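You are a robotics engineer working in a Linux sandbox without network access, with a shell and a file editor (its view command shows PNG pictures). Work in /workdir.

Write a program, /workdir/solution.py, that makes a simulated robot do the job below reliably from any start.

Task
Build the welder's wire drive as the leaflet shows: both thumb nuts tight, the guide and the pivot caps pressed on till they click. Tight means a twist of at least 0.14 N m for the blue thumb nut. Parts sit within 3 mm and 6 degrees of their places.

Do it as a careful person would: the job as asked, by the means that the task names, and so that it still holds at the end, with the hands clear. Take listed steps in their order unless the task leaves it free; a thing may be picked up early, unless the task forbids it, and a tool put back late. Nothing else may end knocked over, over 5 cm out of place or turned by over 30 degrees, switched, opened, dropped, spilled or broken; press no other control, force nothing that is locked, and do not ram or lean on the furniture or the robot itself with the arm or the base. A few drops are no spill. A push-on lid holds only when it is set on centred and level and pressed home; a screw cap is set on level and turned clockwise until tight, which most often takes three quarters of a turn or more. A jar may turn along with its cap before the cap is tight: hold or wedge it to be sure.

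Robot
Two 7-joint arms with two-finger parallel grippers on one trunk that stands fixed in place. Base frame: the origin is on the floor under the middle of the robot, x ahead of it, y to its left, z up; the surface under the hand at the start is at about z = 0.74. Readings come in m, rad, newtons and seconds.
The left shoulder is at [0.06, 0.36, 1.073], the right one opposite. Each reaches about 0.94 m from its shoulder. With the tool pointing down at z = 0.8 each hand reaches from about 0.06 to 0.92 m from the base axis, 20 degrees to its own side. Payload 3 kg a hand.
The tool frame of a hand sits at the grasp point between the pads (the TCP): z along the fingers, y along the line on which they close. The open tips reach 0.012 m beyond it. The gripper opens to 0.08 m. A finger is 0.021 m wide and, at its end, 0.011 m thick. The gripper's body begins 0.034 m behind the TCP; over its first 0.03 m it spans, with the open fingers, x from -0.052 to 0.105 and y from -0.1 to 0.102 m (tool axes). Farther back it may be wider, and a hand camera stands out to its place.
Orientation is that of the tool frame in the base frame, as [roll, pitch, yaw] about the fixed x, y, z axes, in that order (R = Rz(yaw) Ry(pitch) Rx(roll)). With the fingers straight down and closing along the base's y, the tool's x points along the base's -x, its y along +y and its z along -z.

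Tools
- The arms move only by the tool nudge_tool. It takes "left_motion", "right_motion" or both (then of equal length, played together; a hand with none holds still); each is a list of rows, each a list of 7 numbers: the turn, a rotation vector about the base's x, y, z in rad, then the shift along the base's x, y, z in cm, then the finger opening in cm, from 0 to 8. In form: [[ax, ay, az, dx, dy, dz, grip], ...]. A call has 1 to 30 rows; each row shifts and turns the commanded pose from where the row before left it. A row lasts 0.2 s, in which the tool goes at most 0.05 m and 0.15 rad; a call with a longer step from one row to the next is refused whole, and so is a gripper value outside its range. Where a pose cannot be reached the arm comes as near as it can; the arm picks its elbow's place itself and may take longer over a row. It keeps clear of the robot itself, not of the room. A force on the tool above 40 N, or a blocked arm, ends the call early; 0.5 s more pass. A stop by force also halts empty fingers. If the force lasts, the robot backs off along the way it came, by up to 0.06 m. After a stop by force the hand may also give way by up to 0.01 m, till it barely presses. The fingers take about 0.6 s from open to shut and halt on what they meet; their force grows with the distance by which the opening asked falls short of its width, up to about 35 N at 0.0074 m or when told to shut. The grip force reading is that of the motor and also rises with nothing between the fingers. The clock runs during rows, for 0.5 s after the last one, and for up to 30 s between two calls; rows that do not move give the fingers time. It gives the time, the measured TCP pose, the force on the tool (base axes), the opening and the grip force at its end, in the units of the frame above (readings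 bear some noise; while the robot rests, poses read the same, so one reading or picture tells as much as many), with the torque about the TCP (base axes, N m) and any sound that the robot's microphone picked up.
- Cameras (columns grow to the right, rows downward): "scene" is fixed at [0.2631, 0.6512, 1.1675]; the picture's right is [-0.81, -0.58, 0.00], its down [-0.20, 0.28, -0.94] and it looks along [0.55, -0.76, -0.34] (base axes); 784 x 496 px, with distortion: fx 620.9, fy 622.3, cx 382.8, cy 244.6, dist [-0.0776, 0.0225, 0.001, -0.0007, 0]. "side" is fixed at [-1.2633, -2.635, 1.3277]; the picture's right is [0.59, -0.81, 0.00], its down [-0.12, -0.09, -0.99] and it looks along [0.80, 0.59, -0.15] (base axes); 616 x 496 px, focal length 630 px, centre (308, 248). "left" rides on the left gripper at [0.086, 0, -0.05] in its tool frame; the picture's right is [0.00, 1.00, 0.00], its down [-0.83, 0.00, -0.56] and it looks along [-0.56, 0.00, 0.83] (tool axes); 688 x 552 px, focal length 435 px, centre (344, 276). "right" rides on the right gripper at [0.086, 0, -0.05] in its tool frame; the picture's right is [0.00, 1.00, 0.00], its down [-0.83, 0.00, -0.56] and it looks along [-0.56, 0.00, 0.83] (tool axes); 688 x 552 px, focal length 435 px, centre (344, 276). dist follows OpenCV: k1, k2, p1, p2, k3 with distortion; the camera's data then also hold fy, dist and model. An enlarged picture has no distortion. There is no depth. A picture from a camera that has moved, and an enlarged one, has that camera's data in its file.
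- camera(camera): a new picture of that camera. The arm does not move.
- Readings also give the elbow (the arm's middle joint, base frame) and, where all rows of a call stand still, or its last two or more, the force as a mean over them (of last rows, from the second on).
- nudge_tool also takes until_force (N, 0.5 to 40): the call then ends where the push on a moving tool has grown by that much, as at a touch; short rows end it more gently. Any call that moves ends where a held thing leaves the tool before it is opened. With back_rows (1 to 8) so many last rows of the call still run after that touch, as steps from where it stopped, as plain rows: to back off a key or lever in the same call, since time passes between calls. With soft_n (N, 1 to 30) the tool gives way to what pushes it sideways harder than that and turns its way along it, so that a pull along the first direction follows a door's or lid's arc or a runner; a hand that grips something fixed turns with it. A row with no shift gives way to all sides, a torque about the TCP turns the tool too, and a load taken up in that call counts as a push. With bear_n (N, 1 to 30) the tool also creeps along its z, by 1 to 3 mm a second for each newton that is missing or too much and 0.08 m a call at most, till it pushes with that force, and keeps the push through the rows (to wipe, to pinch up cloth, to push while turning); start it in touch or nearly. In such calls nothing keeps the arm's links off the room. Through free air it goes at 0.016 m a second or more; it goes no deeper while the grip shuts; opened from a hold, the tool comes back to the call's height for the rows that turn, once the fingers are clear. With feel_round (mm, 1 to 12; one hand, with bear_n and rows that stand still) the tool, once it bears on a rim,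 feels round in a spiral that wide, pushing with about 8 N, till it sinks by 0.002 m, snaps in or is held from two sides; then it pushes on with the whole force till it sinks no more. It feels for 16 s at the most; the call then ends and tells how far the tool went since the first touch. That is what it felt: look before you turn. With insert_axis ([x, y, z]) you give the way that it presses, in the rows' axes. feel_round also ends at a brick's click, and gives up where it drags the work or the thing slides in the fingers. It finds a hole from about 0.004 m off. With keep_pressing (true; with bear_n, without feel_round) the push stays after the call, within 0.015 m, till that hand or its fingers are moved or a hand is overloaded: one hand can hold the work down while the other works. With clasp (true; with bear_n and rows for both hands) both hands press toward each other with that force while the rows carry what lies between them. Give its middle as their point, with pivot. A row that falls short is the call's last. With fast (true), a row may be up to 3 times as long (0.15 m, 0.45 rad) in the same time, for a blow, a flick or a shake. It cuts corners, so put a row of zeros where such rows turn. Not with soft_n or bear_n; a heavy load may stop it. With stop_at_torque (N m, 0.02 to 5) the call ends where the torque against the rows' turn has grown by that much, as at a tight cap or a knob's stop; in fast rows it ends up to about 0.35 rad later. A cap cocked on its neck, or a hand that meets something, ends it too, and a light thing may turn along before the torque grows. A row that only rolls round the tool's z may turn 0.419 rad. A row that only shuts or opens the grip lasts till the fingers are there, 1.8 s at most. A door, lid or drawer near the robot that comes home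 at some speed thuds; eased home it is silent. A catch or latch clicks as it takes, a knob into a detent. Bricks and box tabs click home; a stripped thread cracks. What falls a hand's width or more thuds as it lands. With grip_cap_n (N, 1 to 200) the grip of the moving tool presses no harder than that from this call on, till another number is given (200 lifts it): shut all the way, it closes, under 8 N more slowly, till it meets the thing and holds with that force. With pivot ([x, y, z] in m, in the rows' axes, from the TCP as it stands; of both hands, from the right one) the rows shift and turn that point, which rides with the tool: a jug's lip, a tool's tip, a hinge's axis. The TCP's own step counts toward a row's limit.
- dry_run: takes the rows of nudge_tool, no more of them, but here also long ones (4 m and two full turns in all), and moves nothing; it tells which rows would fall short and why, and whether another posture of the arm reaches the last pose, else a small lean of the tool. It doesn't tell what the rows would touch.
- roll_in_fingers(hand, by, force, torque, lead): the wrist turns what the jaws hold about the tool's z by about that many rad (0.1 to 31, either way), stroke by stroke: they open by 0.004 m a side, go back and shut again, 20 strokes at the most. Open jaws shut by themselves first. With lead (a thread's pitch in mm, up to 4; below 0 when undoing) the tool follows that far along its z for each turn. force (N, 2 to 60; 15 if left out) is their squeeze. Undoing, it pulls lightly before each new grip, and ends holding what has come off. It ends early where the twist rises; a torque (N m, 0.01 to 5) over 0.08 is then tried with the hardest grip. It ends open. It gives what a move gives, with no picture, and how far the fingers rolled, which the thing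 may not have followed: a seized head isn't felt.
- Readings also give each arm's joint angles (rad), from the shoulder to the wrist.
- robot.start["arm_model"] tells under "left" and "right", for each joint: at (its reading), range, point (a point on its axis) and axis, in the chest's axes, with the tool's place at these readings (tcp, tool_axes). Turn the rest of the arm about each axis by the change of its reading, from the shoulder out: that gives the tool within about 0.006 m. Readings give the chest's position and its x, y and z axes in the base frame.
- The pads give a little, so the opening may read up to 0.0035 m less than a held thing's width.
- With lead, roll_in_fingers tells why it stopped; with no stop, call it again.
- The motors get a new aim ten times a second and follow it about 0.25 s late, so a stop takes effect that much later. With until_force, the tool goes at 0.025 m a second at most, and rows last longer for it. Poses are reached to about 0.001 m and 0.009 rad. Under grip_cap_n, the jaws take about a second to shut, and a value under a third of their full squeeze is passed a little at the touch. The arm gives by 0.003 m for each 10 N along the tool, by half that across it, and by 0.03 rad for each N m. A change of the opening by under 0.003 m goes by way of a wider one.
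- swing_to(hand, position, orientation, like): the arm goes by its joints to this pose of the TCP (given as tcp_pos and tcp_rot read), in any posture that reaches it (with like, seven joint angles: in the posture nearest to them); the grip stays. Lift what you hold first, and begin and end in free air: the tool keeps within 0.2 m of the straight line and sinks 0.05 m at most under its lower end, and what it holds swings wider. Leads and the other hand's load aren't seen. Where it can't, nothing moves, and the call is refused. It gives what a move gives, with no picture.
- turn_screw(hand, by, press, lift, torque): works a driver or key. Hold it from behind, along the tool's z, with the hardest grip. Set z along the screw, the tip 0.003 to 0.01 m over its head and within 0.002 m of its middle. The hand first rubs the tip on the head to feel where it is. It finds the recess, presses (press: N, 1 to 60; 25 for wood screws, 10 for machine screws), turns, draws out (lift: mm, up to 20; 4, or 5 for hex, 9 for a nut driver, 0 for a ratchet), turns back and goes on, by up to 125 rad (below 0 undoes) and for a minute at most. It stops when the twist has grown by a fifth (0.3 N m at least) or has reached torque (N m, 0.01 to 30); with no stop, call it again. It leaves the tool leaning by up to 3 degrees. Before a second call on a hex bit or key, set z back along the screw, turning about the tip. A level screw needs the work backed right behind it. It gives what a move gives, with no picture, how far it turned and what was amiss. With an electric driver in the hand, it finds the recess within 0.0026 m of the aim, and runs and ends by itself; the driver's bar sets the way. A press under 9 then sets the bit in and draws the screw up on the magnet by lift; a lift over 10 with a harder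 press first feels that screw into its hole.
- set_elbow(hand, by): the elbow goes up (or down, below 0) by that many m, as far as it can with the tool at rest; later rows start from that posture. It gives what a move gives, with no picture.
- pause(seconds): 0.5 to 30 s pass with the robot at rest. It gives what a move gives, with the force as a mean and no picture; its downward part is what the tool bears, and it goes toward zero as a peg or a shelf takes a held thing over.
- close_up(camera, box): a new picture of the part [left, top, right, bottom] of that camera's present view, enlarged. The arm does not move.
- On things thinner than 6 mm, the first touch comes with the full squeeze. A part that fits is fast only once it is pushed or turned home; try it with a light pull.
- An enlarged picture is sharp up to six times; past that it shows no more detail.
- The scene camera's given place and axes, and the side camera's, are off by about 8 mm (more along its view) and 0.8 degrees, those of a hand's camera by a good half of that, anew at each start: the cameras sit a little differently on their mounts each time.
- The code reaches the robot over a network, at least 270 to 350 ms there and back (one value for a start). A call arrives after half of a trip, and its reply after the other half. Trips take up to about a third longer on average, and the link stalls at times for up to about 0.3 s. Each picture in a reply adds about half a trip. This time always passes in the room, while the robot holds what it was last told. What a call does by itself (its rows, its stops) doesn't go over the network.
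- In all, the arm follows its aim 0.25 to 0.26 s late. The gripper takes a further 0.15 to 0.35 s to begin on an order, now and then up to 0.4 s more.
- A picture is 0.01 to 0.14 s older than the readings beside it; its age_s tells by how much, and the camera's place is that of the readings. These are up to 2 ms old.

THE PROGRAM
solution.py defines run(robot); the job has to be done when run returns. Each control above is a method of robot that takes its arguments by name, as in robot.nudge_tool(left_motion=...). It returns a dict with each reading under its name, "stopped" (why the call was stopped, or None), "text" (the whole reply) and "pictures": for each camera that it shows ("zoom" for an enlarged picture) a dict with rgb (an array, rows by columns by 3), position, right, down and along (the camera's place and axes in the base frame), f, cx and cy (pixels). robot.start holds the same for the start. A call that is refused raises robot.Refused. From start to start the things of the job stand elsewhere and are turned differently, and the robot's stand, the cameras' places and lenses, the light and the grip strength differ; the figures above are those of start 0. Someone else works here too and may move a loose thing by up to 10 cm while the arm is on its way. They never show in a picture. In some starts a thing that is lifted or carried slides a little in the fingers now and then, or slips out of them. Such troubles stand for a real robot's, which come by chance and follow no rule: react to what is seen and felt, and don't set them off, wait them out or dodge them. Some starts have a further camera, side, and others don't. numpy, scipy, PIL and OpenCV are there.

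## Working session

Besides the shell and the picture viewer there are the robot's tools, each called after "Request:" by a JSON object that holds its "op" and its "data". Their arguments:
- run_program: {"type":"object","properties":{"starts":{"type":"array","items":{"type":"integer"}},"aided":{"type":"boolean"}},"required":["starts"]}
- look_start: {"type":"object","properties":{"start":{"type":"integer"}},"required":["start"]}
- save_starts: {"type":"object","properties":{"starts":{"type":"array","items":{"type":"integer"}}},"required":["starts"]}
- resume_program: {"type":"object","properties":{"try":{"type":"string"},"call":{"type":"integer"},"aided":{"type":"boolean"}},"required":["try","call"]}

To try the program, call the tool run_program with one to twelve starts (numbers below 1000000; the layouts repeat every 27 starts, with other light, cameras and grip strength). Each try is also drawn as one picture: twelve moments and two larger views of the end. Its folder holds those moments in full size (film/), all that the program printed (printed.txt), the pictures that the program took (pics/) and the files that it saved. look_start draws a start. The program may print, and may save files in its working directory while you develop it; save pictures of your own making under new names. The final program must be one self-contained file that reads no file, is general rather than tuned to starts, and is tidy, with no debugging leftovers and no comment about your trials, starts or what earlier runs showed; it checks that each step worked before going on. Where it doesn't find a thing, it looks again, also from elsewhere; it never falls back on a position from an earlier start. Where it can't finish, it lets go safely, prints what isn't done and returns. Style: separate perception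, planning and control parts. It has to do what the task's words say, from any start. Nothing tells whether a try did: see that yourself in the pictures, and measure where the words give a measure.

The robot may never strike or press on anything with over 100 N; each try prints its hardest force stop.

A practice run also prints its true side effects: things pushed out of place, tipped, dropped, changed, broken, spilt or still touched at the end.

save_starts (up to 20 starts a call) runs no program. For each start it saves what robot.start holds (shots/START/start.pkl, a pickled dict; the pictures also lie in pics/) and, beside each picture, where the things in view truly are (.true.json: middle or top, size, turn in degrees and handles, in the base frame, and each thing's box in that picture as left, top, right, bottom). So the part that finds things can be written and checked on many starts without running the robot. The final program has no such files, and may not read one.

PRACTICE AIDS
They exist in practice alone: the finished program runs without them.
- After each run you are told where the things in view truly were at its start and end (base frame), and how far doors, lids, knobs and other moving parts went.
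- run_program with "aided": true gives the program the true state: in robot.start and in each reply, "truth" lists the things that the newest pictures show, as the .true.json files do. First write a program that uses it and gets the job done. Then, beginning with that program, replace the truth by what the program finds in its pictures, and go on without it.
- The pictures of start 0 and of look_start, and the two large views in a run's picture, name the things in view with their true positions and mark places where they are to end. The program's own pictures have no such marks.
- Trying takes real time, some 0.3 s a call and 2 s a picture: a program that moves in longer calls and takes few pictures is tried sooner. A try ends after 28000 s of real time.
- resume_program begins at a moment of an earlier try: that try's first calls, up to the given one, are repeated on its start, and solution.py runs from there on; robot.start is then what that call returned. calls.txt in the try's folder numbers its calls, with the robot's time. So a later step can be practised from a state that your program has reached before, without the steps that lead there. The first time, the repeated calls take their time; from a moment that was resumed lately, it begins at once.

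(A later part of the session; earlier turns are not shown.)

```bash
cd /workdir && cat src/b_perception.py
```

```text
# ======================================================================================
# Perception
# ======================================================================================

class View:
    """A picture of a hand camera. `mount` corrects the camera's given place (three shifts
    and three turns in its own axes). Pixel (0, 0) is the middle of the first pixel."""

    def __init__(self, picture, mount=np.zeros(6)):
        self.picture = picture
        self.rgb = picture["rgb"]
        self.f = picture["f"]
        self.centre = np.array([picture["cx"], picture["cy"]]) - 0.5
        u, _, vt = np.linalg.svd(np.column_stack([picture["right"], picture["down"], picture["along"]]))
        self.origin = np.asarray(picture["position"]) + u @ vt @ mount[:3]
        self.axes = u @ vt @ cv2.Rodrigues(mount[3:])[0]
        self.derived = {}

    def scale(self, point):
        """Pixels to the metre at this point."""
        return self.f / max((point - self.origin) @ self.axes[:, 2], 0.03)

    def project(self, points):
        q = (np.asarray(points) - self.origin) @ self.axes
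        return self.centre + self.f * q[..., :2] / np.maximum(q[..., 2:], 1e-3)

    def to_level(self, pixels, z):
        q = (np.asarray(pixels, float) - self.centre) / self.f
        rays = np.concatenate([q, np.ones_like(q[..., :1])], axis=-1) @ self.axes.T
        return self.origin + rays * (z - self.origin[2]) / np.minimum(rays[..., 2:], -1e-3)

    def inside(self, pixels, margin=0):
        height, width = self.rgb.shape[:2]
        u, v = pixels[..., 0], pixels[..., 1]
        return (u >= margin) & (u <= width - 1 - margin) & (v >= margin) & (v <= height - 1 - margin)

    def clear_of_fingers(self, points):
        return self.project(points)[..., 1] < 0.68 * len(self.rgb)

    def remembered(self, make, *settings):
        """The image that `make` derives from this picture; it is made only once."""
        if (make, settings) not in self.derived:
            self.derived[make, settings] = make(self.rgb, *settings)
        return self.derived[make, settings]

    def edges(self, point):
        """The picture's edge field, at a blur that suits things near this point."""
        return self.remembered(edge_field, max(1.0, round(2 * 0.6 * MM * self.scale(point)) / 2))


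def pick(image, pixels):
    """The values of an image at the pixels nearest to these."""
    u, v = (np.clip(np.rint(pixels[..., k]).astype(int), 0, image.shape[1 - k] - 1) for k in range(2))
    return image[v, u]


def tones(rgb, blur):
    """The picture with its dark tones spread out, blurred by so many pixels."""
    return cv2.GaussianBlur(np.sqrt(rgb.astype(np.float32) + 6), (0, 0), blur)


def edge_field(rgb, blur):
    """For each pixel a complex number: the edge's strength (under 1) at twice its normal's angle."""
    image = tones(rgb, blur)
    du, dv = (cv2.Sobel(image, cv2.CV_32F, *order) * blur / 8 for order in ((1, 0), (0, 1)))
    doubled = (du ** 2 - dv ** 2).sum(axis=2) + 2j * (du * dv).sum(axis=2)
    strength = np.sqrt(np.abs(doubled))
    return doubled / np.maximum(strength, 1e-6) / (strength + 0.3)


def colour_mask(rgb, bounds):
    """Where (red over green, blue over green, brightness) lie within the bounds."""
    red, green, blue = cv2.split(cv2.GaussianBlur(rgb, (0, 0), 0.8).astype(np.float32) + 2)
    return cv2.inRange(cv2.merge([red / green, blue / green, (red + green + blue) / 3 - 2]), *bounds) // 255


# ---- outlines and their fit to a picture ---------------------------------------------

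def ring(radius, z, x=0.0, y=0.0, span=(0, 360)):
    """Rows of (point, tangent) along a level circle, from sizes in mm."""
    count = int(np.clip(3 * radius, 20, 44) * (span[1] - span[0]) / 360)
    angle = (span[0] + (span[1] - span[0]) * (np.arange(count) + 0.5) / count) * DEG
    out = np.column_stack([np.cos(angle), np.sin(angle), 0 * angle])
    return np.stack([(radius * out + [x, y, z]) * MM, np.cross(UP, out)], axis=1)


def stroke(start, end, count=9):
    start, end = np.array(start, float), np.array(end, float)
    points = start + np.linspace(0.12, 0.88, count)[:, None] * (end - start)
    return np.stack([points * MM, np.tile((end - start) / norm(end - start), (count, 1))], axis=1)


def flanks(start, end, radius, eye, count):
    """The two sides of a cylinder as seen from the eye."""
    side = np.cross(np.subtract(end, start), eye - start)
    side *= radius / max(norm(side), 1e-6)
    return np.concatenate([stroke(start + way, end + way, count) for way in (side, -side)])


def box_rim(half_x, half_y, z):
    corners = np.array([[half_x, -half_y, z], [half_x, half_y, z], [-half_x, half_y, z], [-half_x, -half_y, z]])
    return np.concatenate([stroke(corners[k], corners[(k + 1) % 4]) for k in range(4)])


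def moved_outline(outline, axes, shift):
    return outline @ axes.T + [shift, np.zeros(3)]


def project_outline(view, outline, pos, axes):
    """Pixels and unit normals of an outline that has this place and these axes, and which are in view."""
    points = outline[:, 0] @ axes.T + np.asarray(pos)[..., None, :]
    pixels = view.project(points)
    along = view.project(points + 0.2 * MM * outline[:, 1] @ axes.T) - pixels
    normals = along[..., ::-1] * [1, -1] / np.maximum(norm(along), 1e-9)[..., None]
    return pixels, normals, view.inside(pixels, 2)


def outline_score(view, edges, outline, places, axes):
    """From 0 (no edges along the outline) toward 1, for each of the places."""
    pixels, normals, seen = project_outline(view, outline, places, axes)
    match = (pick(edges, pixels) * (normals[..., 0] - 1j * normals[..., 1]) ** 2).real
    return (match * seen).sum(axis=-1) / np.maximum(seen.sum(axis=-1), 0.4 * len(outline))


def nearest_edges(image, pixels, normals, reach):
    """For each pixel, the offset along its normal of a strong edge close by, and a weight."""
    offsets = np.linspace(-2.5 * reach, 2.5 * reach, 41)
    step = offsets[1] - offsets[0]
    where = np.moveaxis(pixels[:, None] + offsets[:, None] * normals[:, None], -1, 0)[::-1]
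    profile = np.stack([map_coordinates(image[..., k], where, order=1, mode="nearest") for k in range(3)], axis=-1)
    slope = norm(gaussian_filter1d(profile, max(0.7 / step, 0.8), axis=1, order=1, mode="nearest")) / step
    peak = (slope[:, 1:-1] >= slope[:, :-2]) & (slope[:, 1:-1] > slope[:, 2:])
    merit = np.sqrt(slope[:, 1:-1]) * np.exp(-0.5 * (offsets[1:-1] / reach) ** 2) * peak
    best = merit.argmax(axis=1) + 1
    before, at, after = (slope[np.arange(len(pixels)), best + k] for k in (-1, 0, 1))
    refined = offsets[best] + 0.5 * step * (before - after) / np.minimum(before - 2 * at + after, -1e-9)
    found = merit.max(axis=1) > 0
    return np.where(found, refined, 0), found * at / (at + 0.15)


def polish(view, outline, placement, start, spread):
    """Fits the numbers that `placement` turns into (place, axes), so that the outline lies on
    the picture's edges; they are expected within `spread` of zero."""
    x, spread = np.array(start, float), np.array(spread)
    scale = view.scale(placement(x)[0])
    tight = max(0.2 * MM * scale, 0.5)
    for reach in (1.0 * MM, 0.6 * MM, 0.4 * MM):
        pixels, normals, seen = project_outline(view, outline, *placement(x))
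        if seen.sum() < 10:
            break
        pixels, normals, used = pixels[seen], normals[seen], outline[seen, 0]
        offsets, weights = nearest_edges(view.remembered(tones, 0.8), pixels, normals, max(reach * scale, 1.0))

        def residuals(x):
            pos, axes = placement(x)
            gaps = ((view.project(pos + used @ axes.T) - pixels) * normals).sum(axis=1) - offsets
            return np.r_[weights * np.arcsinh(gaps / tight), x / spread]

        x = least_squares(residuals, x, x_scale=spread, ftol=1e-4).x
    return x


def calibrate(sightings, points_of, start):
    """Fits a camera's mount and the numbers that `points_of` turns into points, to several
    (picture, {point's index: pixel}). Gives both, and the typical residual in pixels."""
    def residuals(x):
        points = points_of(x[6:])
        errors = [View(picture, x[:6]).project(points[list(pixels)]) - np.array(list(pixels.values()))
                  for picture, pixels in sightings if pixels]
        return np.r_[np.concatenate(errors).ravel(), 0.1 * x[:3] / (6 * MM), 0.1 * x[3:6] / (0.5 * DEG)]

    fit = least_squares(residuals, np.r_[np.zeros(6), start], x_scale=MM, loss="soft_l1", f_scale=0.3, ftol=1e-6)
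    return fit.x[:6], fit.x[6:], 1.5 * np.median(np.abs(fit.fun[:-6]))


# ---- the parts -----------------------------------------------------------------------

@dataclass(frozen=True)
class Look:
    """How a kind of part shows: the least score that counts as a match, the bounds of its
    colour, points on its top that have this colour, and its edges."""
    least: float
    colour: tuple
    face: np.ndarray
    outline: np.ndarray

    def moved(self, axes, shift=np.zeros(3)):
        return replace(self, face=self.face @ axes.T + shift, outline=moved_outline(self.outline, axes, shift))


def look_of(least, colour, face, *edges):
    return Look(least, colour, np.array(face, float) * MM, np.concatenate(edges))


def cross(radius, z):
    return [(radius, 0, z), (-radius, 0, z), (0, radius, z), (0, -radius, z)]


BLACK = ((0.7, 0.75, 0), (1.35, 1.5, 125))
RED = ((1.7, 0.5, 20), (9, 2, 255))
BRASS = ((0.95, 0.1, 40), (1.7, 0.82, 255))
PALE = ((0.8, 0.84, 70), (1.2, 1.25, 255))
BLUE = ((0.3, 1.2, 30), (1.0, 3, 255))
YELLOW = ((1.0, 0.05, 50), (1.6, 0.5, 255))
WOOD = ((1.07, 0.5, 45), (1.5, 0.85, 255))
LOOKS = {
    GEAR: look_of(0.28, BLACK, cross(7.7, 16) + cross(15, 10), ring(19.3, 10), ring(9.8, 16), ring(5.3, 16)),
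    PINION: look_of(0.38, BRASS, cross(6.6, 21), ring(13.3, 10), ring(8.9, 21), ring(4.3, 21)),
    GUIDE: look_of(0.52, PALE, cross(3.5, 28) + [(0, 0, 28)], box_rim(5.8, 7.3, 27.6)),
    ROLL: look_of(0.45, PALE, cross(12, 12), ring(17.7, 12), ring(5.6, 12)),
    NUT: look_of(0.4, BLUE, cross(9, 20) + [(0, 0, 20)], ring(12.5, 19.3)),
    ARM: look_of(0.45, RED, [(34, 0, 23), (15, 0, 23)] + cross(8.2, 24),
                 ring(9.8, 24, span=(50, 310)), ring(4.2, 24), ring(3.8, 26, 45), ring(7.4, 23, 45, span=(-90, 90)),
                 stroke((7, 7.4, 23), (47, 7.4, 23)), stroke((7, -7.4, 23), (47, -7.4, 23))),
    CAP: look_of(0.5, YELLOW, cross(5.5, 14) + [(0, 0, 14)], ring(8.8, 12.9)),
}


def upper_side(kind):
    """The look of the side that a fallen part turns up, in the part's own frame."""
    if kind in ARMS_ON_SIDE:
        up = np.sign(kind.fall.axes[2, 1])
        rims = ((9.8, 0, 0), (9.8, 24, 0), (12.6, 0.3, 45), (12.8, 12, 45))
        return look_of(0.35, RED, [(38, 7 * up, 18), (20, 7 * up, 18), (0, 9 * up, 6), (0, 9 * up, 18)],
                       *(ring(*rim, span=(90 * up - 70, 90 * up + 70)) for rim in rims),
                       stroke((8, 7.5 * up, 23), (45, 7.5 * up, 23), 16), stroke((8, 7.5 * up, 13), (33, 7.5 * up, 13)))
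    if kind is GUIDE_ON_SIDE:
        half_width, level, spin = 5.8, 7.5, -90
        tube = [stroke((x, y, -level), (x, 1.4 * y, -level), 3) for x in (0, 4) for y in (-7, 7)]
        tube += [stroke((0, y, -level), (4, y, -level), 4) for y in (-10, 10)]
    else:
        half_width, level, spin, tube = 7.3, 6, 0, [ring(1.9, 4, 2)]
    face = look_of(0.43, PALE, [(x, y, 0) for x in (-9, 10) for y in (-3, 3)],
                   box_rim(13.8, half_width, 0), stroke((-3.6, -half_width, 0), (-3.6, half_width, 0), 14), *tube)
    return face.moved(rot_y(-90 * DEG), np.array([-level, 0, 14]) * MM).moved(rot_z(spin * DEG))


LOOKS |= {kind: upper_side(kind).moved(kind.fall.axes, kind.fall.foot) for kind in FALLEN}


def outline_of(kind, view, pose):
    """A part's edges in this view. An arm on its side also shows the flanks of its boss and its
    roller, and its top or its foot."""
    if kind not in ARMS_ON_SIDE:
        return LOOKS[kind].outline
    eye = (pose.local(view.origin) - kind.fall.foot) @ kind.fall.axes / MM
    pieces = [flanks([0, 0, 0], [0, 0, 24], 10, eye, 14), flanks([45, 0, 0], [45, 0, 12], 13, eye, 7)]
    if abs(eye[2]) > 0.25 * norm(eye):
        pieces += [LOOKS[ARM].outline] if eye[2] > 0 else [ring(9.8, 0), ring(4.2, 0), ring(12.6, 0.3, 45)]
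    return np.concatenate([LOOKS[kind].outline, moved_outline(np.concatenate(pieces), kind.fall.axes, kind.fall.foot)])


def search(view, kind, places, count=1, yaws=None):
    """The best poses of a kind of part among these places of its foot, with their scores."""
    look = LOOKS[kind]
    top = np.median(look.face[:, 2]) * UP
    places = places[view.inside(view.project(places + top))]
    if not len(places):
        return []
    middle = places.mean(axis=0)
    mask, edges, scale = view.remembered(colour_mask, look.colour), view.edges(middle), view.scale(middle)
    busy = cv2.blur(np.float32(np.abs(edges) > 0.35), (int(26 * MM * scale),) * 2) > 0.01
    tinted = cv2.blur(np.float32(mask), (int(18 * MM * scale),) * 2) > 0.2
    places = places[pick(busy & tinted, view.project(places + top))]
    if yaws is None:
        yaws = np.arange(0, max(kind.period, 1e-3), 2 * MM / norm(look.outline[:, 0, :2]).max())
    rows = []
    for yaw in yaws:
        kept, axes, outline = places, rot_z(yaw), outline_of(kind, view, Pose(middle, yaw))
        for point in look.face @ axes.T:
            pixels = view.project(kept + point)
            kept = kept[(pick(mask, pixels) > 0) | ~view.inside(pixels)]
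        kept = kept[outline_score(view, edges, outline[::5], kept, axes) > 0.3 * look.least]
        rows.append(np.c_[kept, np.full(len(kept), yaw), outline_score(view, edges, outline, kept, axes)])
    rows, found = np.concatenate(rows), []
    while len(rows) and len(found) < count:
        best = rows[rows[:, 4].argmax()]
        found.append((Pose(best[:3], best[3]), best[4]))
        rows = rows[norm(rows[:, :2] - best[:2]) > 17 * MM]
    return found


def refine(view, kind, pose):
    """The pose of a standing part, fitted to the picture's edges."""
    def placement(x):
        return pose.pos + [x[0], x[1], 0], rot_z(pose.yaw + x[2] * (kind.period > 0))

    x = polish(view, outline_of(kind, view, pose), placement, np.zeros(3), [3 * MM, 3 * MM, 5 * DEG])
    return Pose(placement(x)[0], pose.yaw + x[2])


def locate(view, kind, near, radius, turn=12 * DEG, strictness=1.0):
    """The pose of a part that stands within this radius and turn of a pose, or None."""
    yaws = near.yaw + (np.arange(-turn, turn + DEG, 3 * DEG) if kind.period else np.zeros(1))
    for pose, score in search(view, kind, grid_round(near.pos, radius, 0.8 * MM), yaws=yaws):
        note("locate", kind, score, (pose.pos - near.pos) / MM)
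        if score > strictness * LOOKS[kind].least:
            return refine(view, kind, pose)
    return None


def find_parts(view, places, wanted, taken=()):
    """The parts of the wanted kinds that are at these places, clear of the parts already taken."""
    seen = [(score - LOOKS[kind].least, Part(kind, pose))
            for kind in dict.fromkeys(wanted) for pose, score in search(view, kind, places, 5)]
    parts = []
    for margin, part in sorted(seen, key=lambda pair: -pair[0]):
        room = wanted.count(part.kind) > sum(other.kind is part.kind for other in parts)
        if margin > 0 and room and all(gap_between(part.bulk, other.bulk) > -6 * MM for other in [*parts, *taken]):
            parts.append(Part(part.kind, refine(view, part.kind, part.pose)))
    return parts


def identify(views, kinds, middle):
    """The part of one of these kinds near this point on which two pictures agree best, or None."""
    best, found = -0.04, None
    for kind, (view, other) in product(kinds, permutations(views)):
        for pose, score in search(view, kind, grid_round(middle, 26 * MM + norm(kind.middle), 0.8 * MM)):
            yaws = pose.yaw + np.array([-4, -2, 0, 2, 4] if kind.period else [0]) * DEG
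            for _, second_score in search(other, kind, grid_round(pose.pos, 2.4 * MM, 0.8 * MM), yaws=yaws):
                margin = (score + second_score) / 2 - LOOKS[kind].least
                note("identify", kind, score, second_score, pose.pos / MM, pose.yaw / DEG)
                if margin > best:
                    best, found = margin, Part(kind, refine(view, kind, pose))
    return found


def calibrate_on_parts(pictures, parts):
    """A camera's mount from several pictures of the same parts, and the residual in pixels."""
    mount, tops = np.zeros(6), np.array([part.pose.raised(part.kind.height).pos for part in parts])
    for radius in (16 * MM, 5 * MM):
        sightings = []
        for picture in pictures:
            view, pixels = View(picture, mount), {}
            for k, (part, top) in enumerate(zip(parts, tops)):
                pose = locate(view, part.kind, Pose(top - part.kind.height * UP, part.pose.yaw), radius, 3 * DEG)
                if pose:
                    pixels[k] = view.project(pose.raised(part.kind.height).pos)
            sightings.append((picture, pixels))
        note("sightings", [len(pixels) for _, pixels in sightings])
        if sum(len(pixels) >= 3 for _, pixels in sightings) < 3:
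            return mount, np.inf
        mount, x, residual = calibrate(sightings, lambda x: np.c_[x.reshape(-1, 2), tops[:, 2]], tops[:, :2].ravel())
        tops[:, :2] = x.reshape(-1, 2)
    return mount, residual


def points_on(view, part, pixels):
    """Where the pixels' rays first meet the part; NaN for those that miss it."""
    points, bulk = np.full((len(pixels), 3), np.nan), part.bulk
    for z in np.arange(part.pose.pos[2], bulk[:, 2].max() + 0.5 * MM, 0.5 * MM):
        at = view.to_level(pixels, z)
        hit = ((norm(at[:, None, :2] - bulk[:, :2]) < bulk[:, 3] + 0.7 * MM) & (z < bulk[:, 2] + 0.5 * MM)).any(axis=1)
        points[hit] = at[hit]
    return points


def slide_in_hand(hold, before, tool, after):
    """How far a held part has sunk and pitched between two pictures, and how well its edges
    match then (1 at best). `tool` is the hand's pose in the first picture."""
    part = Part(hold.kind, hold.part_at(tool))
    edges = before.edges(part.pose.pos)
    pixels = np.argwhere(edges[::2, ::4].real < -0.15)[:, ::-1] * [4, 2]
    points = tool.local(points_on(before, part, pixels))
    between_pads = np.abs(points[:, 1]) < hold.grip.width / 2 - 2 * MM
    points, edges = points[between_pads], pick(edges, pixels[between_pads])
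    later = after.edges(after.origin + after.axes @ before.axes.T @ (part.pose.pos - before.origin))
    sinks, results = np.arange(-3, 12, 0.25) * MM, []
    for pitch in np.arange(-12, 13, 2) * DEG:
        moved = tool.place(points @ rot_y(pitch).T - sinks[:, None, None] * UP)
        seen = after.project(after.origin + (moved - before.origin) @ before.axes @ after.axes.T)
        match = (pick(later, seen) * edges.conj()).real.sum(axis=1) / max((np.abs(edges) ** 2).sum(), 1.0)
        results.append((match.max() - 0.005 * abs(pitch) / DEG, sinks[match.argmax()], pitch))
    match, sunk, pitch = max(results)
    return sunk, pitch, match


def height_over_seat(view, seat, plate):
    """How far a part on its pin stands over its seat, or None if it doesn't show there."""
    target, look = seat.on(plate), LOOKS[seat.kind]
    across = np.cross(UP, target.pos - view.origin)
    heights = np.arange(-4 * MM, seat.pin_top - seat.z + 4 * MM, 0.4 * MM)
    places = (target.pos + heights[:, None, None] * UP
              + np.linspace(-2 * MM, 2 * MM, 9)[:, None] * across / norm(across)).reshape(-1, 3)
    best, height = 0.6 * look.least, None
    for yaw in target.yaw + np.arange(-5, 6) * DEG * bool(seat.kind.period):
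        face = view.project(places[:, None] + look.face @ rot_z(yaw).T)
        tinted = pick(view.remembered(colour_mask, look.colour), face).mean(axis=1) > 0.45
        scores = tinted * outline_score(view, view.edges(target.pos), look.outline, places, rot_z(yaw))
        if scores.max() > best:
            best, height = scores.max(), places[scores.argmax(), 2] - target.pos[2]
    note("seat score", best)
    return height


# ---- the board -----------------------------------------------------------------------

def find_board(view, z):
    """The pose of the parts board's top as far as it shows, and whether all of it does."""
    wood = cv2.morphologyEx(view.remembered(colour_mask, WOOD), cv2.MORPH_OPEN, np.ones((5, 5), np.uint8))
    contours, _ = cv2.findContours(wood, cv2.RETR_EXTERNAL, cv2.CHAIN_APPROX_SIMPLE)
    for contour in sorted(contours, key=cv2.contourArea, reverse=True):
        middle, sides, angle = cv2.minAreaRect(np.float32(view.to_level(contour[:, 0], z)[:, :2]))
        if min(sides) > 0.5 * BOARD_HALF and max(sides) < 2.5 * BOARD_HALF:
            return Pose(np.r_[middle, z], angle * DEG), np.allclose(sides, 2 * BOARD_HALF, atol=18 * MM)
    return None, False


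# ---- the plate -----------------------------------------------------------------------

def find_screw_heads(view, z):
    """Pixels of the dark round spots that have the size of a screw head at this height."""
    grey = cv2.GaussianBlur(view.rgb.astype(np.float32).mean(axis=2), (0, 0), 0.7)
    reach = int(np.clip(5 * view.f * SCREW_RADIUS / (view.origin[2] - z), 15, 151)) | 1
    ground = cv2.morphologyEx(grey, cv2.MORPH_CLOSE, np.ones((reach, reach), np.uint8))
    count, labels, stats, _ = cv2.connectedComponentsWithStats(np.uint8(grey < 0.55 * ground))
    heads = []
    for k in range(1, count):
        left, top, width, height, area = stats[k]
        if area < 12 or not view.inside(np.array([[left, top], [left + width, top + height]]), 5).all():
            continue
        window, corner = np.s_[top - 5:top + height + 5, left - 5:left + width + 5], np.array([left, top]) - 5
        core, patch = np.uint8(labels[window] == k), grey[window]
        spot = view.to_level(np.argwhere(core)[:, ::-1] + corner, z)[:, :2]
        radii = 2 * np.sqrt(np.maximum(np.linalg.eigvalsh(np.cov(spot.T)), 0)) / SCREW_RADIUS
        near = cv2.dilate(core, np.ones((5, 5), np.uint8))
        rim = cv2.dilate(core, np.ones((7, 7), np.uint8)) > near
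        dark, light = np.percentile(patch[core > 0], 30), np.median(patch[rim])
        if radii[0] < 0.72 or radii[1] > 1.45 or dark > 0.5 * light or np.percentile(patch[rim], 5) < 0.65 * light:
            continue
        weight = np.clip(((light - patch) / (light - dark) - 0.25) / 0.5, 0, 1) * near
        rows, columns = np.indices(patch.shape)
        heads.append(np.array([(weight * columns).sum(), (weight * rows).sum()]) / weight.sum() + corner)
    return np.array(heads).reshape(-1, 2)


def fit_flat(local, seen):
    """The upright pose that best lays the local points on the seen ones."""
    a, b = local - local.mean(axis=0), seen - seen.mean(axis=0)
    yaw = np.arctan2((a[:, 0] * b[:, 1] - a[:, 1] * b[:, 0]).sum(), (a[:, :2] * b[:, :2]).sum())
    return Pose(seen.mean(axis=0) - rot_z(yaw) @ local.mean(axis=0), yaw)


def plate_score(view, plate, fitted):
    """How well the plate's pins and the parts on them show at this pose."""
    eye = plate.local(view.origin) / MM
    pieces = [ring(radius, top, x, y) for x, y, radius, top in np.array(PLATE_BOSSES) / MM]
    pieces += [flanks([x, y, 0.4 * top], [x, y, 0.9 * top], radius, eye, 5) for x, y, radius, top in np.array(PLATE_PINS) / MM]
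    for seat in {(seat.x, seat.y): seat for seat in fitted}.values():
        pieces.append(moved_outline(LOOKS[seat.kind].outline, rot_z(seat.yaw), [seat.x, seat.y, seat.z]))
    return outline_score(view, view.edges(plate.pos), np.concatenate(pieces), plate.pos, rot_z(plate.yaw))


def plate_poses(view, z, tolerance):
    """The poses of the plate that lay two or more of its screws on dark spots, each with {screw's index: pixel}."""
    pixels = find_screw_heads(view, z + SCREWS[0, 2])
    spots = view.to_level(pixels, z + SCREWS[0, 2])
    for i, j in combinations(range(len(spots)), 2):
        for a, b in permutations(range(len(SCREWS)), 2):
            if abs(norm(SCREWS[a] - SCREWS[b]) - norm(spots[i] - spots[j])) < tolerance:
                gaps = norm(fit_flat(SCREWS[[a, b]], spots[[i, j]]).place(SCREWS)[:, None] - spots)
                found = np.flatnonzero(gaps.min(axis=1) < 1.5 * tolerance)
                which = gaps[found].argmin(axis=1)
                yield fit_flat(SCREWS[found], spots[which]), dict(zip(found, pixels[which]))


def plate_shift(one, other):
    return norm(one.place(SCREWS) - other.place(SCREWS)).max()


def find_plate(view, z, fitted, tolerance, near=None):
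    """The plate's pose and the pixels of its screws, or (None, {}). A pose close to the one
    that it is known to be `near` needs no further proof."""
    best, result = 0.15, (None, {})
    for pose, screws in plate_poses(view, z, tolerance):
        if near and plate_shift(pose, near) < 4 * tolerance:
            score = len(screws)
        else:
            score = plate_score(view, pose, fitted) * (1 + 0.3 * (len(screws) - 2))
        if score > best:
            best, result = score, (pose, screws)
    note("plate score", best, list(map(int, result[1])))
    return result


def calibrate_on_plate(sightings, plate):
    mount, x, residual = calibrate(sightings, lambda x: Pose(x[:3], x[3]).place(SCREWS), np.r_[plate.pos, plate.yaw])
    return mount, Pose(x[:3], x[3]), residual
```

```bash
cd /workdir && cat src/c_plan.py src/d_control.py; cat tools/dev.py
```

```text
# ======================================================================================
# Planning
# ======================================================================================

REACH_MARGIN = 7 * MM
LEAST_CLEARANCE, GOOD_CLEARANCE = 1.2 * MM, 5 * MM
LEANS = np.array([0, -4, 4, -8, 8, -12, 12, -16, -20, -24, -28, -32, -36, -40]) * DEG
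STAGING_COST = 1.6
LONGEST_PULL = 35 * MM
CARRY_MARGIN = 10 * MM
STEEPEST_LEAN, TIPPING_ROOM = -60 * DEG, 20 * MM
TIPPING_YAWS = {"left": np.array([-120, -100, -140]) * DEG, "right": np.array([120, 100, 140]) * DEG}


def bearing(side, point):
    offset = point - SHOULDER[side]
    return np.arctan2(offset[1], offset[0])


def yaw_limits(side, point):
    return bearing(side, point) + np.array(YAW_RANGE[side]) + [0.25, -0.25]


def reach_to_spare(side, pose):
    """By how much the arm is short of its full stretch in this pose."""
    along = pose.axes[:, 2]
    flange = pose.pos - WRIST_TO_TCP * along - SHOULDER[side]
    axial = flange @ along
    return ARM_LENGTH - np.hypot(axial, norm(flange - axial * along) - WRIST_OFFSET)


def within_reach(side, pose, margin):
    """The pose, drawn toward the shoulder as far as the arm needs."""
    inward = rot_z(bearing(side, pose.pos))[:, 0] * -1
    for _ in range(3):
        pose = pose.shifted(inward * max(0.0, margin - reach_to_spare(side, pose)))
    return pose


def viewpoint(side, point, distance, turn, lean):
    """A pose in which the hand's camera looks at the point; `turn` counts from the arm's bearing."""
    pose = ToolPose(np.zeros(3), np.clip(bearing(side, point) + turn, *yaw_limits(side, point)), lean)
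    return within_reach(side, pose.shifted(point - pose.axes @ (CAMERA_AT + distance * CAMERA_ALONG)), 0.02)


def park_pose(side):
    return ToolPose(SHOULDER[side] + [0.42, np.sign(SHOULDER[side][1]) * 0.05, -0.09])


def can_work(side, pose):
    """Whether the arm reaches this pose, and stays clear of the other one at rest."""
    other = park_pose("right" if side == "left" else "left").pos
    hand = np.array([pose.pos, pose.pos - WRIST_TO_TCP * pose.axes[:, 2]])
    return reach_to_spare(side, pose) > REACH_MARGIN and norm((hand - other) * LEVEL).min() > 0.24


def hand_points(opening):
    """Points on the fingers and under the gripper's body, in the tool frame."""
    across = np.linspace(-FINGER_HALF_WIDTH, FINGER_HALF_WIDTH, 5)
    outline = millimetres((0, 12), (5.5, 12), (11, 12), (14, 2), (17, -8), (22, -20), (27, -30), (0, -8))
    fingers = [(x, sign * (opening / 2 + y), z) for x in across for y, z in outline for sign in (-1, 1)]
    body = [(x, y, -0.034) for x in (-0.045, -0.022, 0, 0.022, 0.045) for y in np.linspace(-0.1, 0.1, 17)]
    camera = [(x, y, -0.034) for x in (0.06, 0.075, 0.09, 0.105) for y in (-0.025, -0.012, 0, 0.012, 0.025)]
    back = [(-0.052, y, z) for y in (-0.04, 0, 0.04) for z in (-0.04, -0.07, -0.1)]
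    return np.array(fingers + body + camera + back)


def clearance(points, obstacles):
    """The least gap between points and upright cylinders that they come down on from above."""
    beside = norm(points[:, None, :2] - obstacles[:, :2]) - obstacles[:, 3]
    return np.maximum(beside, points[:, None, 2] - obstacles[:, 2]).min(initial=1.0)


def grip_pose(part_pose, grip, yaw, lean):
    """The hand's pose that holds the part this way. A leaning finger has its lowest corner at
    the grip's height, near the part's middle."""
    pose = ToolPose(part_pose.place([grip.offset, 0, grip.tips + FINGER_HALF_WIDTH * abs(np.sin(lean))]), yaw, lean)
    return pose.shifted(rot_z(yaw)[:, 0] * 7 * MM * np.sin(lean) - TIP * pose.axes[:, 2])


def grip_options(side, part_pose, grip, lean, obstacles, far_edge):
    """The free and reachable poses of a hand on a part at this pose, each with a cost that
    grows as it comes near obstacles or out beyond the far edge of the work."""
    low, high = yaw_limits(side, part_pose.pos)
    step, phase = (10 * DEG, 0.0) if grip.angle is None else (np.pi, part_pose.yaw + grip.angle + grip.askew)
    hand = hand_points(grip.opening)
    near = obstacles[(norm(obstacles[:, :2] - part_pose.pos[:2]) < 0.15 + obstacles[:, 3])
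                     & (obstacles[:, 2] > part_pose.pos[2] + 0.5 * MM)]
    options = []
    for yaw in phase + step * np.arange(np.ceil((low - phase) / step), np.floor((high - phase) / step) + 1):
        pose = grip_pose(part_pose, grip, yaw, lean)
        if can_work(side, pose):
            points = pose.pos + hand @ pose.axes.T
            gap = clearance(points, near)
            if gap > LEAST_CLEARANCE:
                options.append((pose, max(0.0, GOOD_CLEARANCE - gap) / (2 * MM)
                                + max(0.0, points[:, 0].max() - far_edge) / (40 * MM)))
    return options


@dataclass
class Transfer:
    """How a hand takes a part from one pose to another, which may be its seat. A fallen part that
    is tipped up on the way has no target pose."""
    cost: float
    part: Part
    side: str
    grip: Grip
    pick: ToolPose
    place: ToolPose
    target: Pose | None
    to_seat: bool


def plan_transfer(side, bench, part, source, target, exact, limit=np.inf):
    """The best way, cheaper than the limit, for a hand to take the part from the source pose to the
    target; or None. Only grips that don't turn the part are `exact` enough for a seat."""
    kind, obstacles, far_edge = part.kind, bench.obstacles(but=part), bench.far_edge
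    best = None
    for lean, (rank, grip) in product(LEANS, enumerate(kind.grips)):
        base = abs(lean) / (8 * DEG) * ({ROLL: 1.6, NUT: 2.5}.get(kind, 1) if exact else 1)
        base += 2 * (rank > 0) + abs(grip.askew) / (15 * DEG)
        if base > limit or (exact and grip.askew):
            continue
        picks = grip_options(side, source, grip, lean, obstacles, far_edge)
        places = grip_options(side, target, replace(grip, askew=0.0), lean, obstacles, far_edge) if picks else []
        for (pick_pose, pick_cost), (place, place_cost) in product(picks, places):
            turn = place.yaw - pick_pose.yaw
            if not kind.period or abs(wrap(source.yaw + grip.askew + turn - target.yaw, kind.period)) < DEG:
                cost = base + pick_cost + place_cost + 0.1 * abs(turn) + style_cost(side, kind, target, place)
                if cost < limit:
                    best, limit = Transfer(cost, part, side, grip, pick_pose, place, target, exact), cost
    return best


def style_cost(side, kind, target, place):
    """An arm is best held with its roller under the camera, and a nut with the wrist wound back."""
    if kind is ARM:
        return 0.5 * (1 + np.cos(place.yaw - target.yaw))
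    if kind is NUT:
        return 0.3 * (yaw_limits(side, target.pos)[1] - place.yaw)
    return 0.1 * abs(place.yaw - bearing(side, target.pos))


def free_spots(bench, part, count=8):
    """Level places with room for the part and a hand, the best for both arms first."""
    spots = bench.spots(12 * MM, 0.0)
    spots = spots[spots[:, 2] < bench.plate.pos[2] - MM]
    obstacles = bench.obstacles(but=part)
    gaps = norm(spots[:, None, :2] - obstacles[:, :2]) - obstacles[:, 3]
    room = np.where(obstacles[:, 2] > spots[:, None, 2] + MM, gaps, 1.0).min(axis=1)
    to_edge, size = bench.to_board_edge(spots), part.kind.radius
    stretch = sum(np.maximum(0.0, norm(spots[:, :2] - shoulder[:2]) - 0.77) for shoulder in SHOULDER.values())
    merit = np.minimum(room - size, 22 * MM) + 0.3 * np.minimum(to_edge - size, 15 * MM) - 0.6 * stretch
    merit -= 6 * MM * (spots[:, 2] < bench.board.pos[2] - MM)
    merit[(room < size + 4 * MM) | (to_edge < size + 2 * MM)] = -np.inf
    chosen = []
    while len(chosen) < count and merit.max() > -np.inf:
        chosen.append(spots[merit.argmax()])
        merit[norm(spots - chosen[-1]) < 25 * MM] = -np.inf
    return chosen


def poses_at(spot, kind):
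    yaws = np.arange(0, max(kind.period, 1e-3), 30 * DEG)
    return [Pose(spot - rot_z(yaw) @ kind.middle, yaw) for yaw in yaws]


def plan_tipping(bench, part, source, limit):
    """The best way, cheaper than the limit, to tip a fallen part up: a hand takes it from the source
    pose with its camera toward the part's top, and leans over backward at a free spot."""
    kind, grip, obstacles = part.kind, part.kind.grips[0], bench.obstacles(but=part)
    picks = [(side, pose, cost + abs(lean) / (16 * DEG) + max(0.0, LEANS.min() - lean + kind.fall.turn_up) / (8 * DEG))
             for side, lean in product(SHOULDER, np.array([20, 10, 0]) * DEG) if lean - kind.fall.turn_up >= STEEPEST_LEAN
             for pose, cost in grip_options(side, source, grip, lean, obstacles, bench.far_edge)
             if np.cos(pose.yaw - source.yaw) < 0]
    balls, hand, best = placed_bulk(kind.bulk, source), hand_points(grip.opening), None
    for (side, pick_pose, pick_cost), (rank, spot) in product(picks, enumerate(free_spots(bench, part) if picks else ())):
        held = (balls[:, :3] - balls[:, 3:] * UP - pick_pose.pos) @ pick_pose.axes
        for turn in TIPPING_YAWS[side] if pick_cost + 0.1 * rank < limit else ():
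            place = ToolPose(spot, bearing(side, spot) + turn, pick_pose.lean - kind.fall.turn_up)
            centres = held @ place.axes.T
            place = place.shifted(-np.r_[centres[:, :2].mean(axis=0), (centres[:, 2] - balls[:, 3]).min()])
            poses = (place, replace(place.raised(TIPPING_ROOM), lean=pick_pose.lean))
            points = np.concatenate([pose.pos + hand @ pose.axes.T for pose in poses])
            gap = min(clearance(points, obstacles), points[:, 2].min() - bench.table_z)
            cost = pick_cost + 0.1 * rank + max(0.0, 2 * GOOD_CLEARANCE - gap) / (4 * MM) + 0.1 * abs(place.yaw - pick_pose.yaw)
            if cost < limit and gap > GOOD_CLEARANCE and all(can_work(side, pose) for pose in poses):
                best, limit = Transfer(cost, part, side, grip, pick_pose, place, None, False), cost
    return best


def plan_next_move(builder, bench, seat, parts):
    """The next transfer that brings one of the parts toward this seat: the builder's own to the seat,
    one that tips a fallen part up, or one to a spot that suits these better. None if there is no way."""
    def plan_onward(part, source, limit):
        if part.kind.fall:
            return plan_tipping(bench, part, source, limit)
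        return plan_transfer(builder, bench, part, source, seat.on(bench.plate), True, limit)

    best, least = None, np.inf
    for part in parts:
        best = plan_onward(part, part.pose, least) or best
        least = best.cost if best else least
    for part in parts if least > STAGING_COST else ():
        for rank, spot in enumerate(free_spots(bench, part)):
            for pose in poses_at(spot, part.kind) if rank < 3 or best is None else ():
                cost = STAGING_COST + 0.2 * rank
                onward = plan_onward(part, pose, least - cost)
                for side in SHOULDER if onward else ():
                    staging = plan_transfer(side, bench, part, part.pose, pose, False, (least - cost - onward.cost) / 0.4)
                    if staging:
                        best, least = staging, cost + onward.cost + 0.4 * staging.cost
    return best


def plan_route(bench, kind, start, goal):
    """Where a carried part had best turn its way, so that it passes over few things and edges."""
    things = np.concatenate([placed_bulk(PLATE_BULK, bench.plate), *(part.bulk for part in bench.loose)])

    def risk(one, other):
        points = np.linspace(one, other, 24)
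        gaps = (norm(points[:, None, :2] - things[:, :2]) - things[:, 3]).min(axis=1)
        over = np.clip(1 - (np.stack([gaps, bench.to_board_edge(points)]) - kind.radius) / (15 * MM), 0, 1)
        return norm((other - one)[:2]) * (1 + [4, 2] @ over).mean()

    return min([(start + goal) / 2, *bench.spots(25 * MM, 30 * MM)], key=lambda via: risk(start, via) + risk(via, goal))


def passing_height(bench, hold, pose):
    """The least height at which a hand and its part pass over what stands near this pose.
    Behind the work, where the leaflet stands, they keep higher."""
    part, hand = hold.part_at(pose), pose.pos + hand_points(hold.grip.width) @ pose.axes.T
    obstacles = bench.obstacles()
    under = np.concatenate([placed_bulk(hold.kind.bulk, part), np.c_[hand, np.zeros(len(hand))]])
    under[:len(hold.kind.bulk), 2] = part.pos[2]
    near = norm(under[:, None, :2] - obstacles[:, :2]) - under[:, 3:] - obstacles[:, 3] < CARRY_MARGIN
    floor = np.maximum(bench.board.pos[2], bench.table_z + 1.5 * np.minimum(under[:, :1] - bench.far_edge, 0.1))
    return pose.pos[2] + (np.maximum(near * obstacles[:, 2], floor) - under[:, 2:3]).max() + CARRY_MARGIN


def plan_carry(side, bench, hold, start, goal):
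    """A hand's poses from over one pose to over another. They keep the part low, so that its fall is
    short if it slips."""
    ends = [hold.part_at(pose).place(hold.kind.middle) for pose in (start, goal)]
    via = plan_route(bench, hold.kind, *ends)
    lengths = np.cumsum([0, norm((via - ends[0])[:2]), norm((ends[1] - via)[:2])]) + [0, MM, 2 * MM]
    count = int(np.ceil(max(lengths[-1] / (20 * MM), abs(goal.yaw - start.yaw) / TURN_STEP)))
    poses = []
    for share in np.linspace(0, 1, 2 * count + 1):
        pose = start.blend(goal, share)
        middle = [np.interp(share * lengths[-1], lengths, values) for values in zip(ends[0], via, ends[1])]
        poses.append(within_reach(side, pose.shifted((middle - hold.part_at(pose).place(hold.kind.middle)) * LEVEL), 2 * MM))
    heights = maximum_filter1d([passing_height(bench, hold, pose) for pose in poses], 5)
    return [pose.raised(height - pose.pos[2]) for pose, height in zip(poses[::2], heights[::2])]


def plan_pull(side, bench):
    """The hand's pose on a shaft, and the shift that brings all seats within the reach of an
    upright hand; None if they are already, or if the plate can't be drawn nearer."""
    plate = bench.plate
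    lack = max(REACH_MARGIN - reach_to_spare(side, grip_pose(seat.on(plate), seat.kind.grips[0], 0, 0)) for seat in SEATS)
    shift = -min(lack + 8 * MM, LONGEST_PULL) * rot_z(bearing(side, plate.pos))[:, 0]
    others = np.concatenate([placed_bulk(BOARD_BULK, bench.board), *(part.bulk for part in bench.loose)])
    if lack < 0 or gap_between(placed_bulk(PLATE_BULK, Pose(plate.pos + shift, plate.yaw)), others) < 10 * MM:
        return None
    options = [(cost + abs(lean) / (8 * DEG) + abs(np.cos(pose.yaw - bearing(side, plate.pos))), pose)
               for seat, lean in product(SEATS[:2], LEANS[:7])
               for pose, cost in grip_options(side, seat.on(plate), SHAFT_GRIP, lean, bench.obstacles(), np.inf)]
    return (min(options, key=lambda option: option[0])[1], shift) if options else None


def turning_range(side, axis, grip, lean, obstacles):
    """The widest span of yaws (high, low) through which a hand can turn a part on this axis."""
    hand, spans = hand_points(grip.opening), [[]]
    for yaw in np.arange(*yaw_limits(side, axis.pos)[::-1], -5 * DEG):
        pose = grip_pose(axis, grip, yaw, lean)
        if can_work(side, pose) and clearance(pose.pos + hand @ pose.axes.T, obstacles) > LEAST_CLEARANCE:
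            spans[-1].append(yaw)
        else:
            spans.append([])
    span = max(spans, key=len) or [0.0]
    return span[0], span[-1]


# ======================================================================================
# Control
# ======================================================================================

STILL = [(np.zeros(3), np.zeros(3))]


class Setback(Exception):
    """A step went wrong in a way that a new look and a new try may mend."""


class Hand:
    """One arm with its gripper and camera."""

    def __init__(self, robot, side):
        self.robot, self.side = robot, side
        self.mount, self.bias = np.zeros(6), np.zeros(3)
        self.reply, self.clicked = robot.start, False
        self.hold = self.last_seen = self.popped_at = None
        self.opening_asked = FULL_OPEN
        self.aim_pos, self.aim_axes = self.pos, self.axes

    # ---- readings

    def reading(self, name):
        return self.reply[f"{self.side}_{name}"]

    @property
    def pos(self):
        return self.reading("tcp_pos") + self.bias

    @property
    def axes(self):
        return Rotation.from_euler("xyz", self.reading("tcp_rot")).as_matrix()

    @property
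    def opening(self):
        return self.reading("opening")

    @property
    def pose(self):
        axes, middle = self.axes, yaw_limits(self.side, self.pos).mean()
        return ToolPose(self.pos, middle + wrap(np.arctan2(-axes[0, 1], axes[1, 1]) - middle), np.arcsin(-axes[2, 0]))

    def holds(self, grip):
        return -4.5 * MM < self.opening - grip.width < 2 * MM

    # ---- moves

    def play(self, rows, **options):
        """Runs rows of (turn, shift), keeps track of the arm's aim, and gives the reason of a stop."""
        motion = [[*map(float, turn), *map(float, 100 * shift), float(100 * self.opening_asked)] for turn, shift in rows]
        try:
            self.reply = self.robot.nudge_tool(**{f"{self.side}_motion": motion}, **options)
        except self.robot.Refused as refusal:
            raise Setback(f"a move of the {self.side} hand was refused: {refusal}") from refusal
        heard = " ".join(line for line in self.reply["text"].splitlines() if line.startswith("heard"))
        for sound in re.findall("snap|click|pop", heard):
            self.clicked = sound != "pop"
            if sound == "pop" and not (self.hold and self.hold.kind in SNAPPING):
                self.popped_at = self.pos
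        for turn, shift in rows:
            self.aim_pos = self.aim_pos + shift
            self.aim_axes = Rotation.from_rotvec(turn).as_matrix() @ self.aim_axes
        lag = Rotation.from_matrix(self.axes @ self.aim_axes.T).as_rotvec()
        note("play", self, options, (self.pos - self.aim_pos) / MM)
        yielded = self.reply["stopped"] or {"bear_n", "soft_n"} & set(options) or norm(self.pos - self.aim_pos) > 8 * MM
        self.aim_pos = self.aim_pos + (1.0 if yielded else 0.3) * (self.pos - self.aim_pos)
        self.aim_axes = Rotation.from_rotvec((1.0 if yielded else 0.5) * lag).as_matrix() @ self.aim_axes
        return self.reply["stopped"]

    def run_rows(self, rows, **options):
        for first in range(0, len(rows), 30):
            if self.play(rows[first:first + 30], **options):
                return self.reply["stopped"]
        return None

    def rows_through(self, legs):
        """Rows through the legs of a path, each a (pose, longest step)."""
        rows, start = [], replace(self.pose, pos=self.aim_pos)
        pos, axes = self.aim_pos, self.aim_axes
        for goal, step in legs:
            turn = np.hypot(goal.yaw - start.yaw, goal.lean - start.lean)
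            count = int(max(np.ceil(norm(goal.pos - start.pos) / step), np.ceil(turn / TURN_STEP - 1e-6)))
            for k in range(1, count + 1):
                pose = within_reach(self.side, start.blend(goal, k / count), 2 * MM)
                rows.append((Rotation.from_matrix(pose.axes @ axes.T).as_rotvec(), pose.pos - pos))
                pos, axes = pose.pos, pose.axes
            start = goal
        return rows

    def follow(self, legs, settle=0, **options):
        """Goes along a path; gives the reason if it was stopped on the way."""
        return self.run_rows(self.rows_through(legs) + STILL * settle, **options)

    def go_along(self, legs):
        """Goes through free air and comes to rest."""
        stop = self.follow(legs, settle=2)
        if stop:
            raise Setback(f"the {self.side} hand was stopped on its way: {stop}")

    def travel(self, goal, height, opening=None):
        """Rises to the height, goes across and comes down to the goal."""
        legs = [(goal.at_least(height), 38 * MM)] + [(goal, 38 * MM)] * int(goal.pos[2] < height)
        if self.pose.lean < LEANS.min() - DEG:
            legs.insert(0, (replace(self.pose.at_least(height), lean=0.0), 20 * MM))
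        if self.pos[2] < height - 8 * MM:
            legs.insert(0, (self.pose.at_least(height), 20 * MM))
        if opening is not None:
            self.opening_asked = opening
        self.go_along(legs)

    def lower(self, goal, force, slow):
        """Comes straight down on the goal, the last stretch slowly; tells whether it met something."""
        line = goal.at_least(self.aim_pos[2] - 2 * MM)
        return bool(self.follow([(line, 5 * MM), (goal.raised(min(slow, line.pos[2] - goal.pos[2])), 5 * MM),
                                 (goal, 1.6 * MM)], until_force=force))

    def lift(self, height, force):
        """Goes straight up, gently; tells whether something held it back."""
        return bool(self.follow([(replace(self.pose, pos=self.aim_pos + height * UP), 4 * MM)], until_force=force))

    def twist(self, angle, lead, settle=0, **options):
        """Turns about the vertical and rises by the lead for each turn; gives the reason of a stop."""
        upright = abs(self.pose.lean) < 2 * DEG
        count = int(np.ceil(abs(angle) / (ROLL_STEP if upright else TURN_STEP)))
        rows = [(angle / count * (-self.axes[:, 2] if upright else UP), angle / count * lead / (2 * np.pi) * UP)]
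        return self.run_rows(rows * count + STILL * settle, **options)

    def set_opening(self, opening, **options):
        self.opening_asked = opening
        self.play(STILL, **options)

    # ---- pictures

    def developed(self, picture):
        """A picture's own place tells the hand's more truly than the readings do."""
        change = picture["position"] - self.axes @ CAMERA_AT - self.pos
        self.bias, self.aim_pos = self.bias + change, self.aim_pos + change
        return View(picture, self.mount)

    def look(self):
        return self.developed(self.robot.camera(camera=self.side)["pictures"][self.side])

    def zoom(self, point, radius):
        """An enlarged picture of a ball round this point."""
        whole = self.robot.start["pictures"][self.side]
        size = np.array(whole["rgb"].shape[1::-1])
        camera = np.column_stack([[0, 1, 0], np.cross(CAMERA_ALONG, [0, 1, 0]), CAMERA_ALONG])
        q = (self.axes.T @ (point - self.pos) - CAMERA_AT) @ camera - self.mount[:3]
        middle = np.array([whole["cx"], whole["cy"]]) + whole["f"] * q[:2] / q[2]
        part = size * np.clip(2 * whole["f"] * radius * norm(q) / q[2] ** 2 / size[1], 1 / 6, 0.95)
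        corner = np.clip(middle - part / 2, 0, size - part)
        box = [int(round(v)) for v in (*corner, *(corner + part))]
        return self.developed(self.robot.close_up(camera=self.side, box=box)["pictures"]["zoom"])

    def zoom_on(self, kind, pose, margin):
        return self.zoom(pose.place(kind.middle + 0.8 * kind.height * UP), kind.radius + margin)


import pickle, os, time, sys
np.set_printoptions(precision=2,suppress=True,linewidth=250)
NOTES=open('notes.txt','w') if not os.environ.get('NO_NOTES') else None
VERBOSE=[False]
def fmt(a):
    if isinstance(a,Kind): return a.name.split()[-1]+(f'F{FALLEN.index(a)}' if a.fall else '')
    if isinstance(a,(float,np.floating)): return f'{a:.2f}'
    if isinstance(a,Transfer): return f'{a.side} cost {a.cost:.1f} w{a.grip.width*1000:.0f} askew {a.grip.askew/DEG:.0f} seat {a.to_seat} lean {a.pick.lean/DEG:.0f} yaw {a.pick.yaw/DEG:.0f}->{a.place.yaw/DEG:.0f} at {np.round(a.pick.pos*1000)} to {np.round((a.target or a.place).pos*1000)} {fmt(a.part.kind) if a.part.kind.fall else str()} {str() if a.target else a.place.lean/DEG}'
    if isinstance(a,Bench): return f'board {np.round(a.board.pos*1000)} n={len(a.loose)} missing {[fmt(k) for k in a.missing()]} '+' '.join(f'{fmt(p.kind)}{np.round(p.pose.pos*1000)}' for p in a.loose)
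    if isinstance(a,Hand):
        r=a.reply; ks=[l[:260] for l in r['text'].split('\n') if not l.startswith(('left_','right_','chest','time_s','left joints','right joints'))]
        return f"{a.side[0]} t{r.get('time_s')} p{np.round(a.pos*1000,1)} y{a.pose.yaw/DEG:.0f} F{a.reading('contact_force')} M{a.reading('moment')} o{a.opening*1000:.1f} g{a.reading('grasp_force')} "+' '.join(ks)
    return str(a)
def note(*a):
    s=' '.join(map(fmt,a))
    if NOTES: NOTES.write(s+'\n'); NOTES.flush()
    if VERBOSE[0]: print(s)
def true_parts(truth):
    out=[]
    for t in truth:
        for k in LOOKS:
            if k.name==t['name']:
                p=Pose(np.array([*t['centre'][:2],t['foot_top_z'][0]]),t['yaw']*DEG)
                if k is ARM: p=Pose(p.place([-0.024,0,0]),p.yaw)
                out.append(Part(k,p))
    return out
def true_plate(truth):
    t=[t for t in truth if t['name']=='drive plate'][0]
    p=Pose(np.array([*t['centre'][:2],0.786]),t['yaw']*DEG); return Pose(p.place([0,-0.028,0]),p.yaw)
def true_bench(th):
    tb=[t for t in th if 'board' in t['name']][0]
    return Bench(true_plate(th),Pose(np.array([*tb['centre'][:2],0.76]),tb['yaw']*DEG),true_parts(th))
_dev=Hand.developed; NPIC=[0]
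def _developed(self,picture):
    NPIC[0]+=1; note('pic',NPIC[0],self.side); return _dev(self,picture)
Hand.developed=_developed
```

```bash
cd /workdir && ls runs | tail -15; cat tools/e.sh; sh tools/e.sh 020 | cut -c1-220 | head -80
```

```text
018_start9
019_start19
019_start21
019_start23
019_start8
020_start139
020_start208
020_start209
020_start210
020_start212
020_start214
020_start216
020_start218
020_start219
020_start220
#!/bin/sh
# events only
for f in runs/$1_start*/notes.txt; do echo "== $f $(head -2 $(dirname $f)/printed.txt | tr '\n' ';' | cut -c1-120)"; awk '/^PLAN/{k=$2 " " substr($3,1,1) $12; pl=$0; sub(/.* at /,"",pl); if(d){print "     next: " k " " pl; d=0}} /^play.*held thing left/{match($0,/p\[[^]]*\]/); print "  DROP " k " " pl " stop " substr($0,RSTART,RLENGTH) " line " NR; d=1; next} /^SETBACK/&&!/held thing left/{print "  " k ": " $0 " line " NR; d=1} /heard: (pop|crack)/{print "  POP/CRACK line " NR} /^RIGHT/{print}' $f | tr -s ' ' | cut -c1-170; done
== runs/020_start139/notes.txt Stopped: the red pressure arm isn't where it was;Not done: red pressure arm at (75, 24) mm on the plate;
 arm l0: SETBACK the red pressure arm at (75, 24) mm on the plate isn't on its seat line 659
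 next: arm l0 [613. 287. 834.] to [613. 287. 802.] 
 arm l0: SETBACK the red pressure arm isn't where it was line 664
 next: arm N PLAN arm None
== runs/020_start208/notes.txt 
 guide l0: SETBACK the white wire guide isn't where it was line 231
 next: guide r8 [796. -12. 795.] to [650. -8. 760.] 
== runs/020_start209/notes.txt 
== runs/020_start210/notes.txt 
== runs/020_start212/notes.txt 
 gear l0: SETBACK the drive plate has moved line 184
 next: gear l0 [707. 17. 775.] to [633. 311. 786.] 
 DROP pinion l0 [627. -29. 785.] to [663. 335. 786.] stop p[709.9 57.6 793.3] line 227
 next: pinion l0 [653. -1. 785.] to [663. 335. 786.] 
== runs/020_start214/notes.txt 
== runs/020_start216/notes.txt 
 arm r-36: SETBACK the red pressure arm isn't where it was line 653
 next: arm r-32 [880. -95. 788.] to [630. 20. 740.] 
 arm r-32: SETBACK the red pressure arm isn't where it was line 688
 next: arm r-32 [881. -95. 788.] to [630. 20. 740.] 
 arm r-32: SETBACK the red pressure arm isn't where it was line 723
 next: arm r-20 [ 879. -184. 789.] to [632. 11. 740.] 
== runs/020_start218/notes.txt 
== runs/020_start219/notes.txt 
== runs/020_start220/notes.txt 
```

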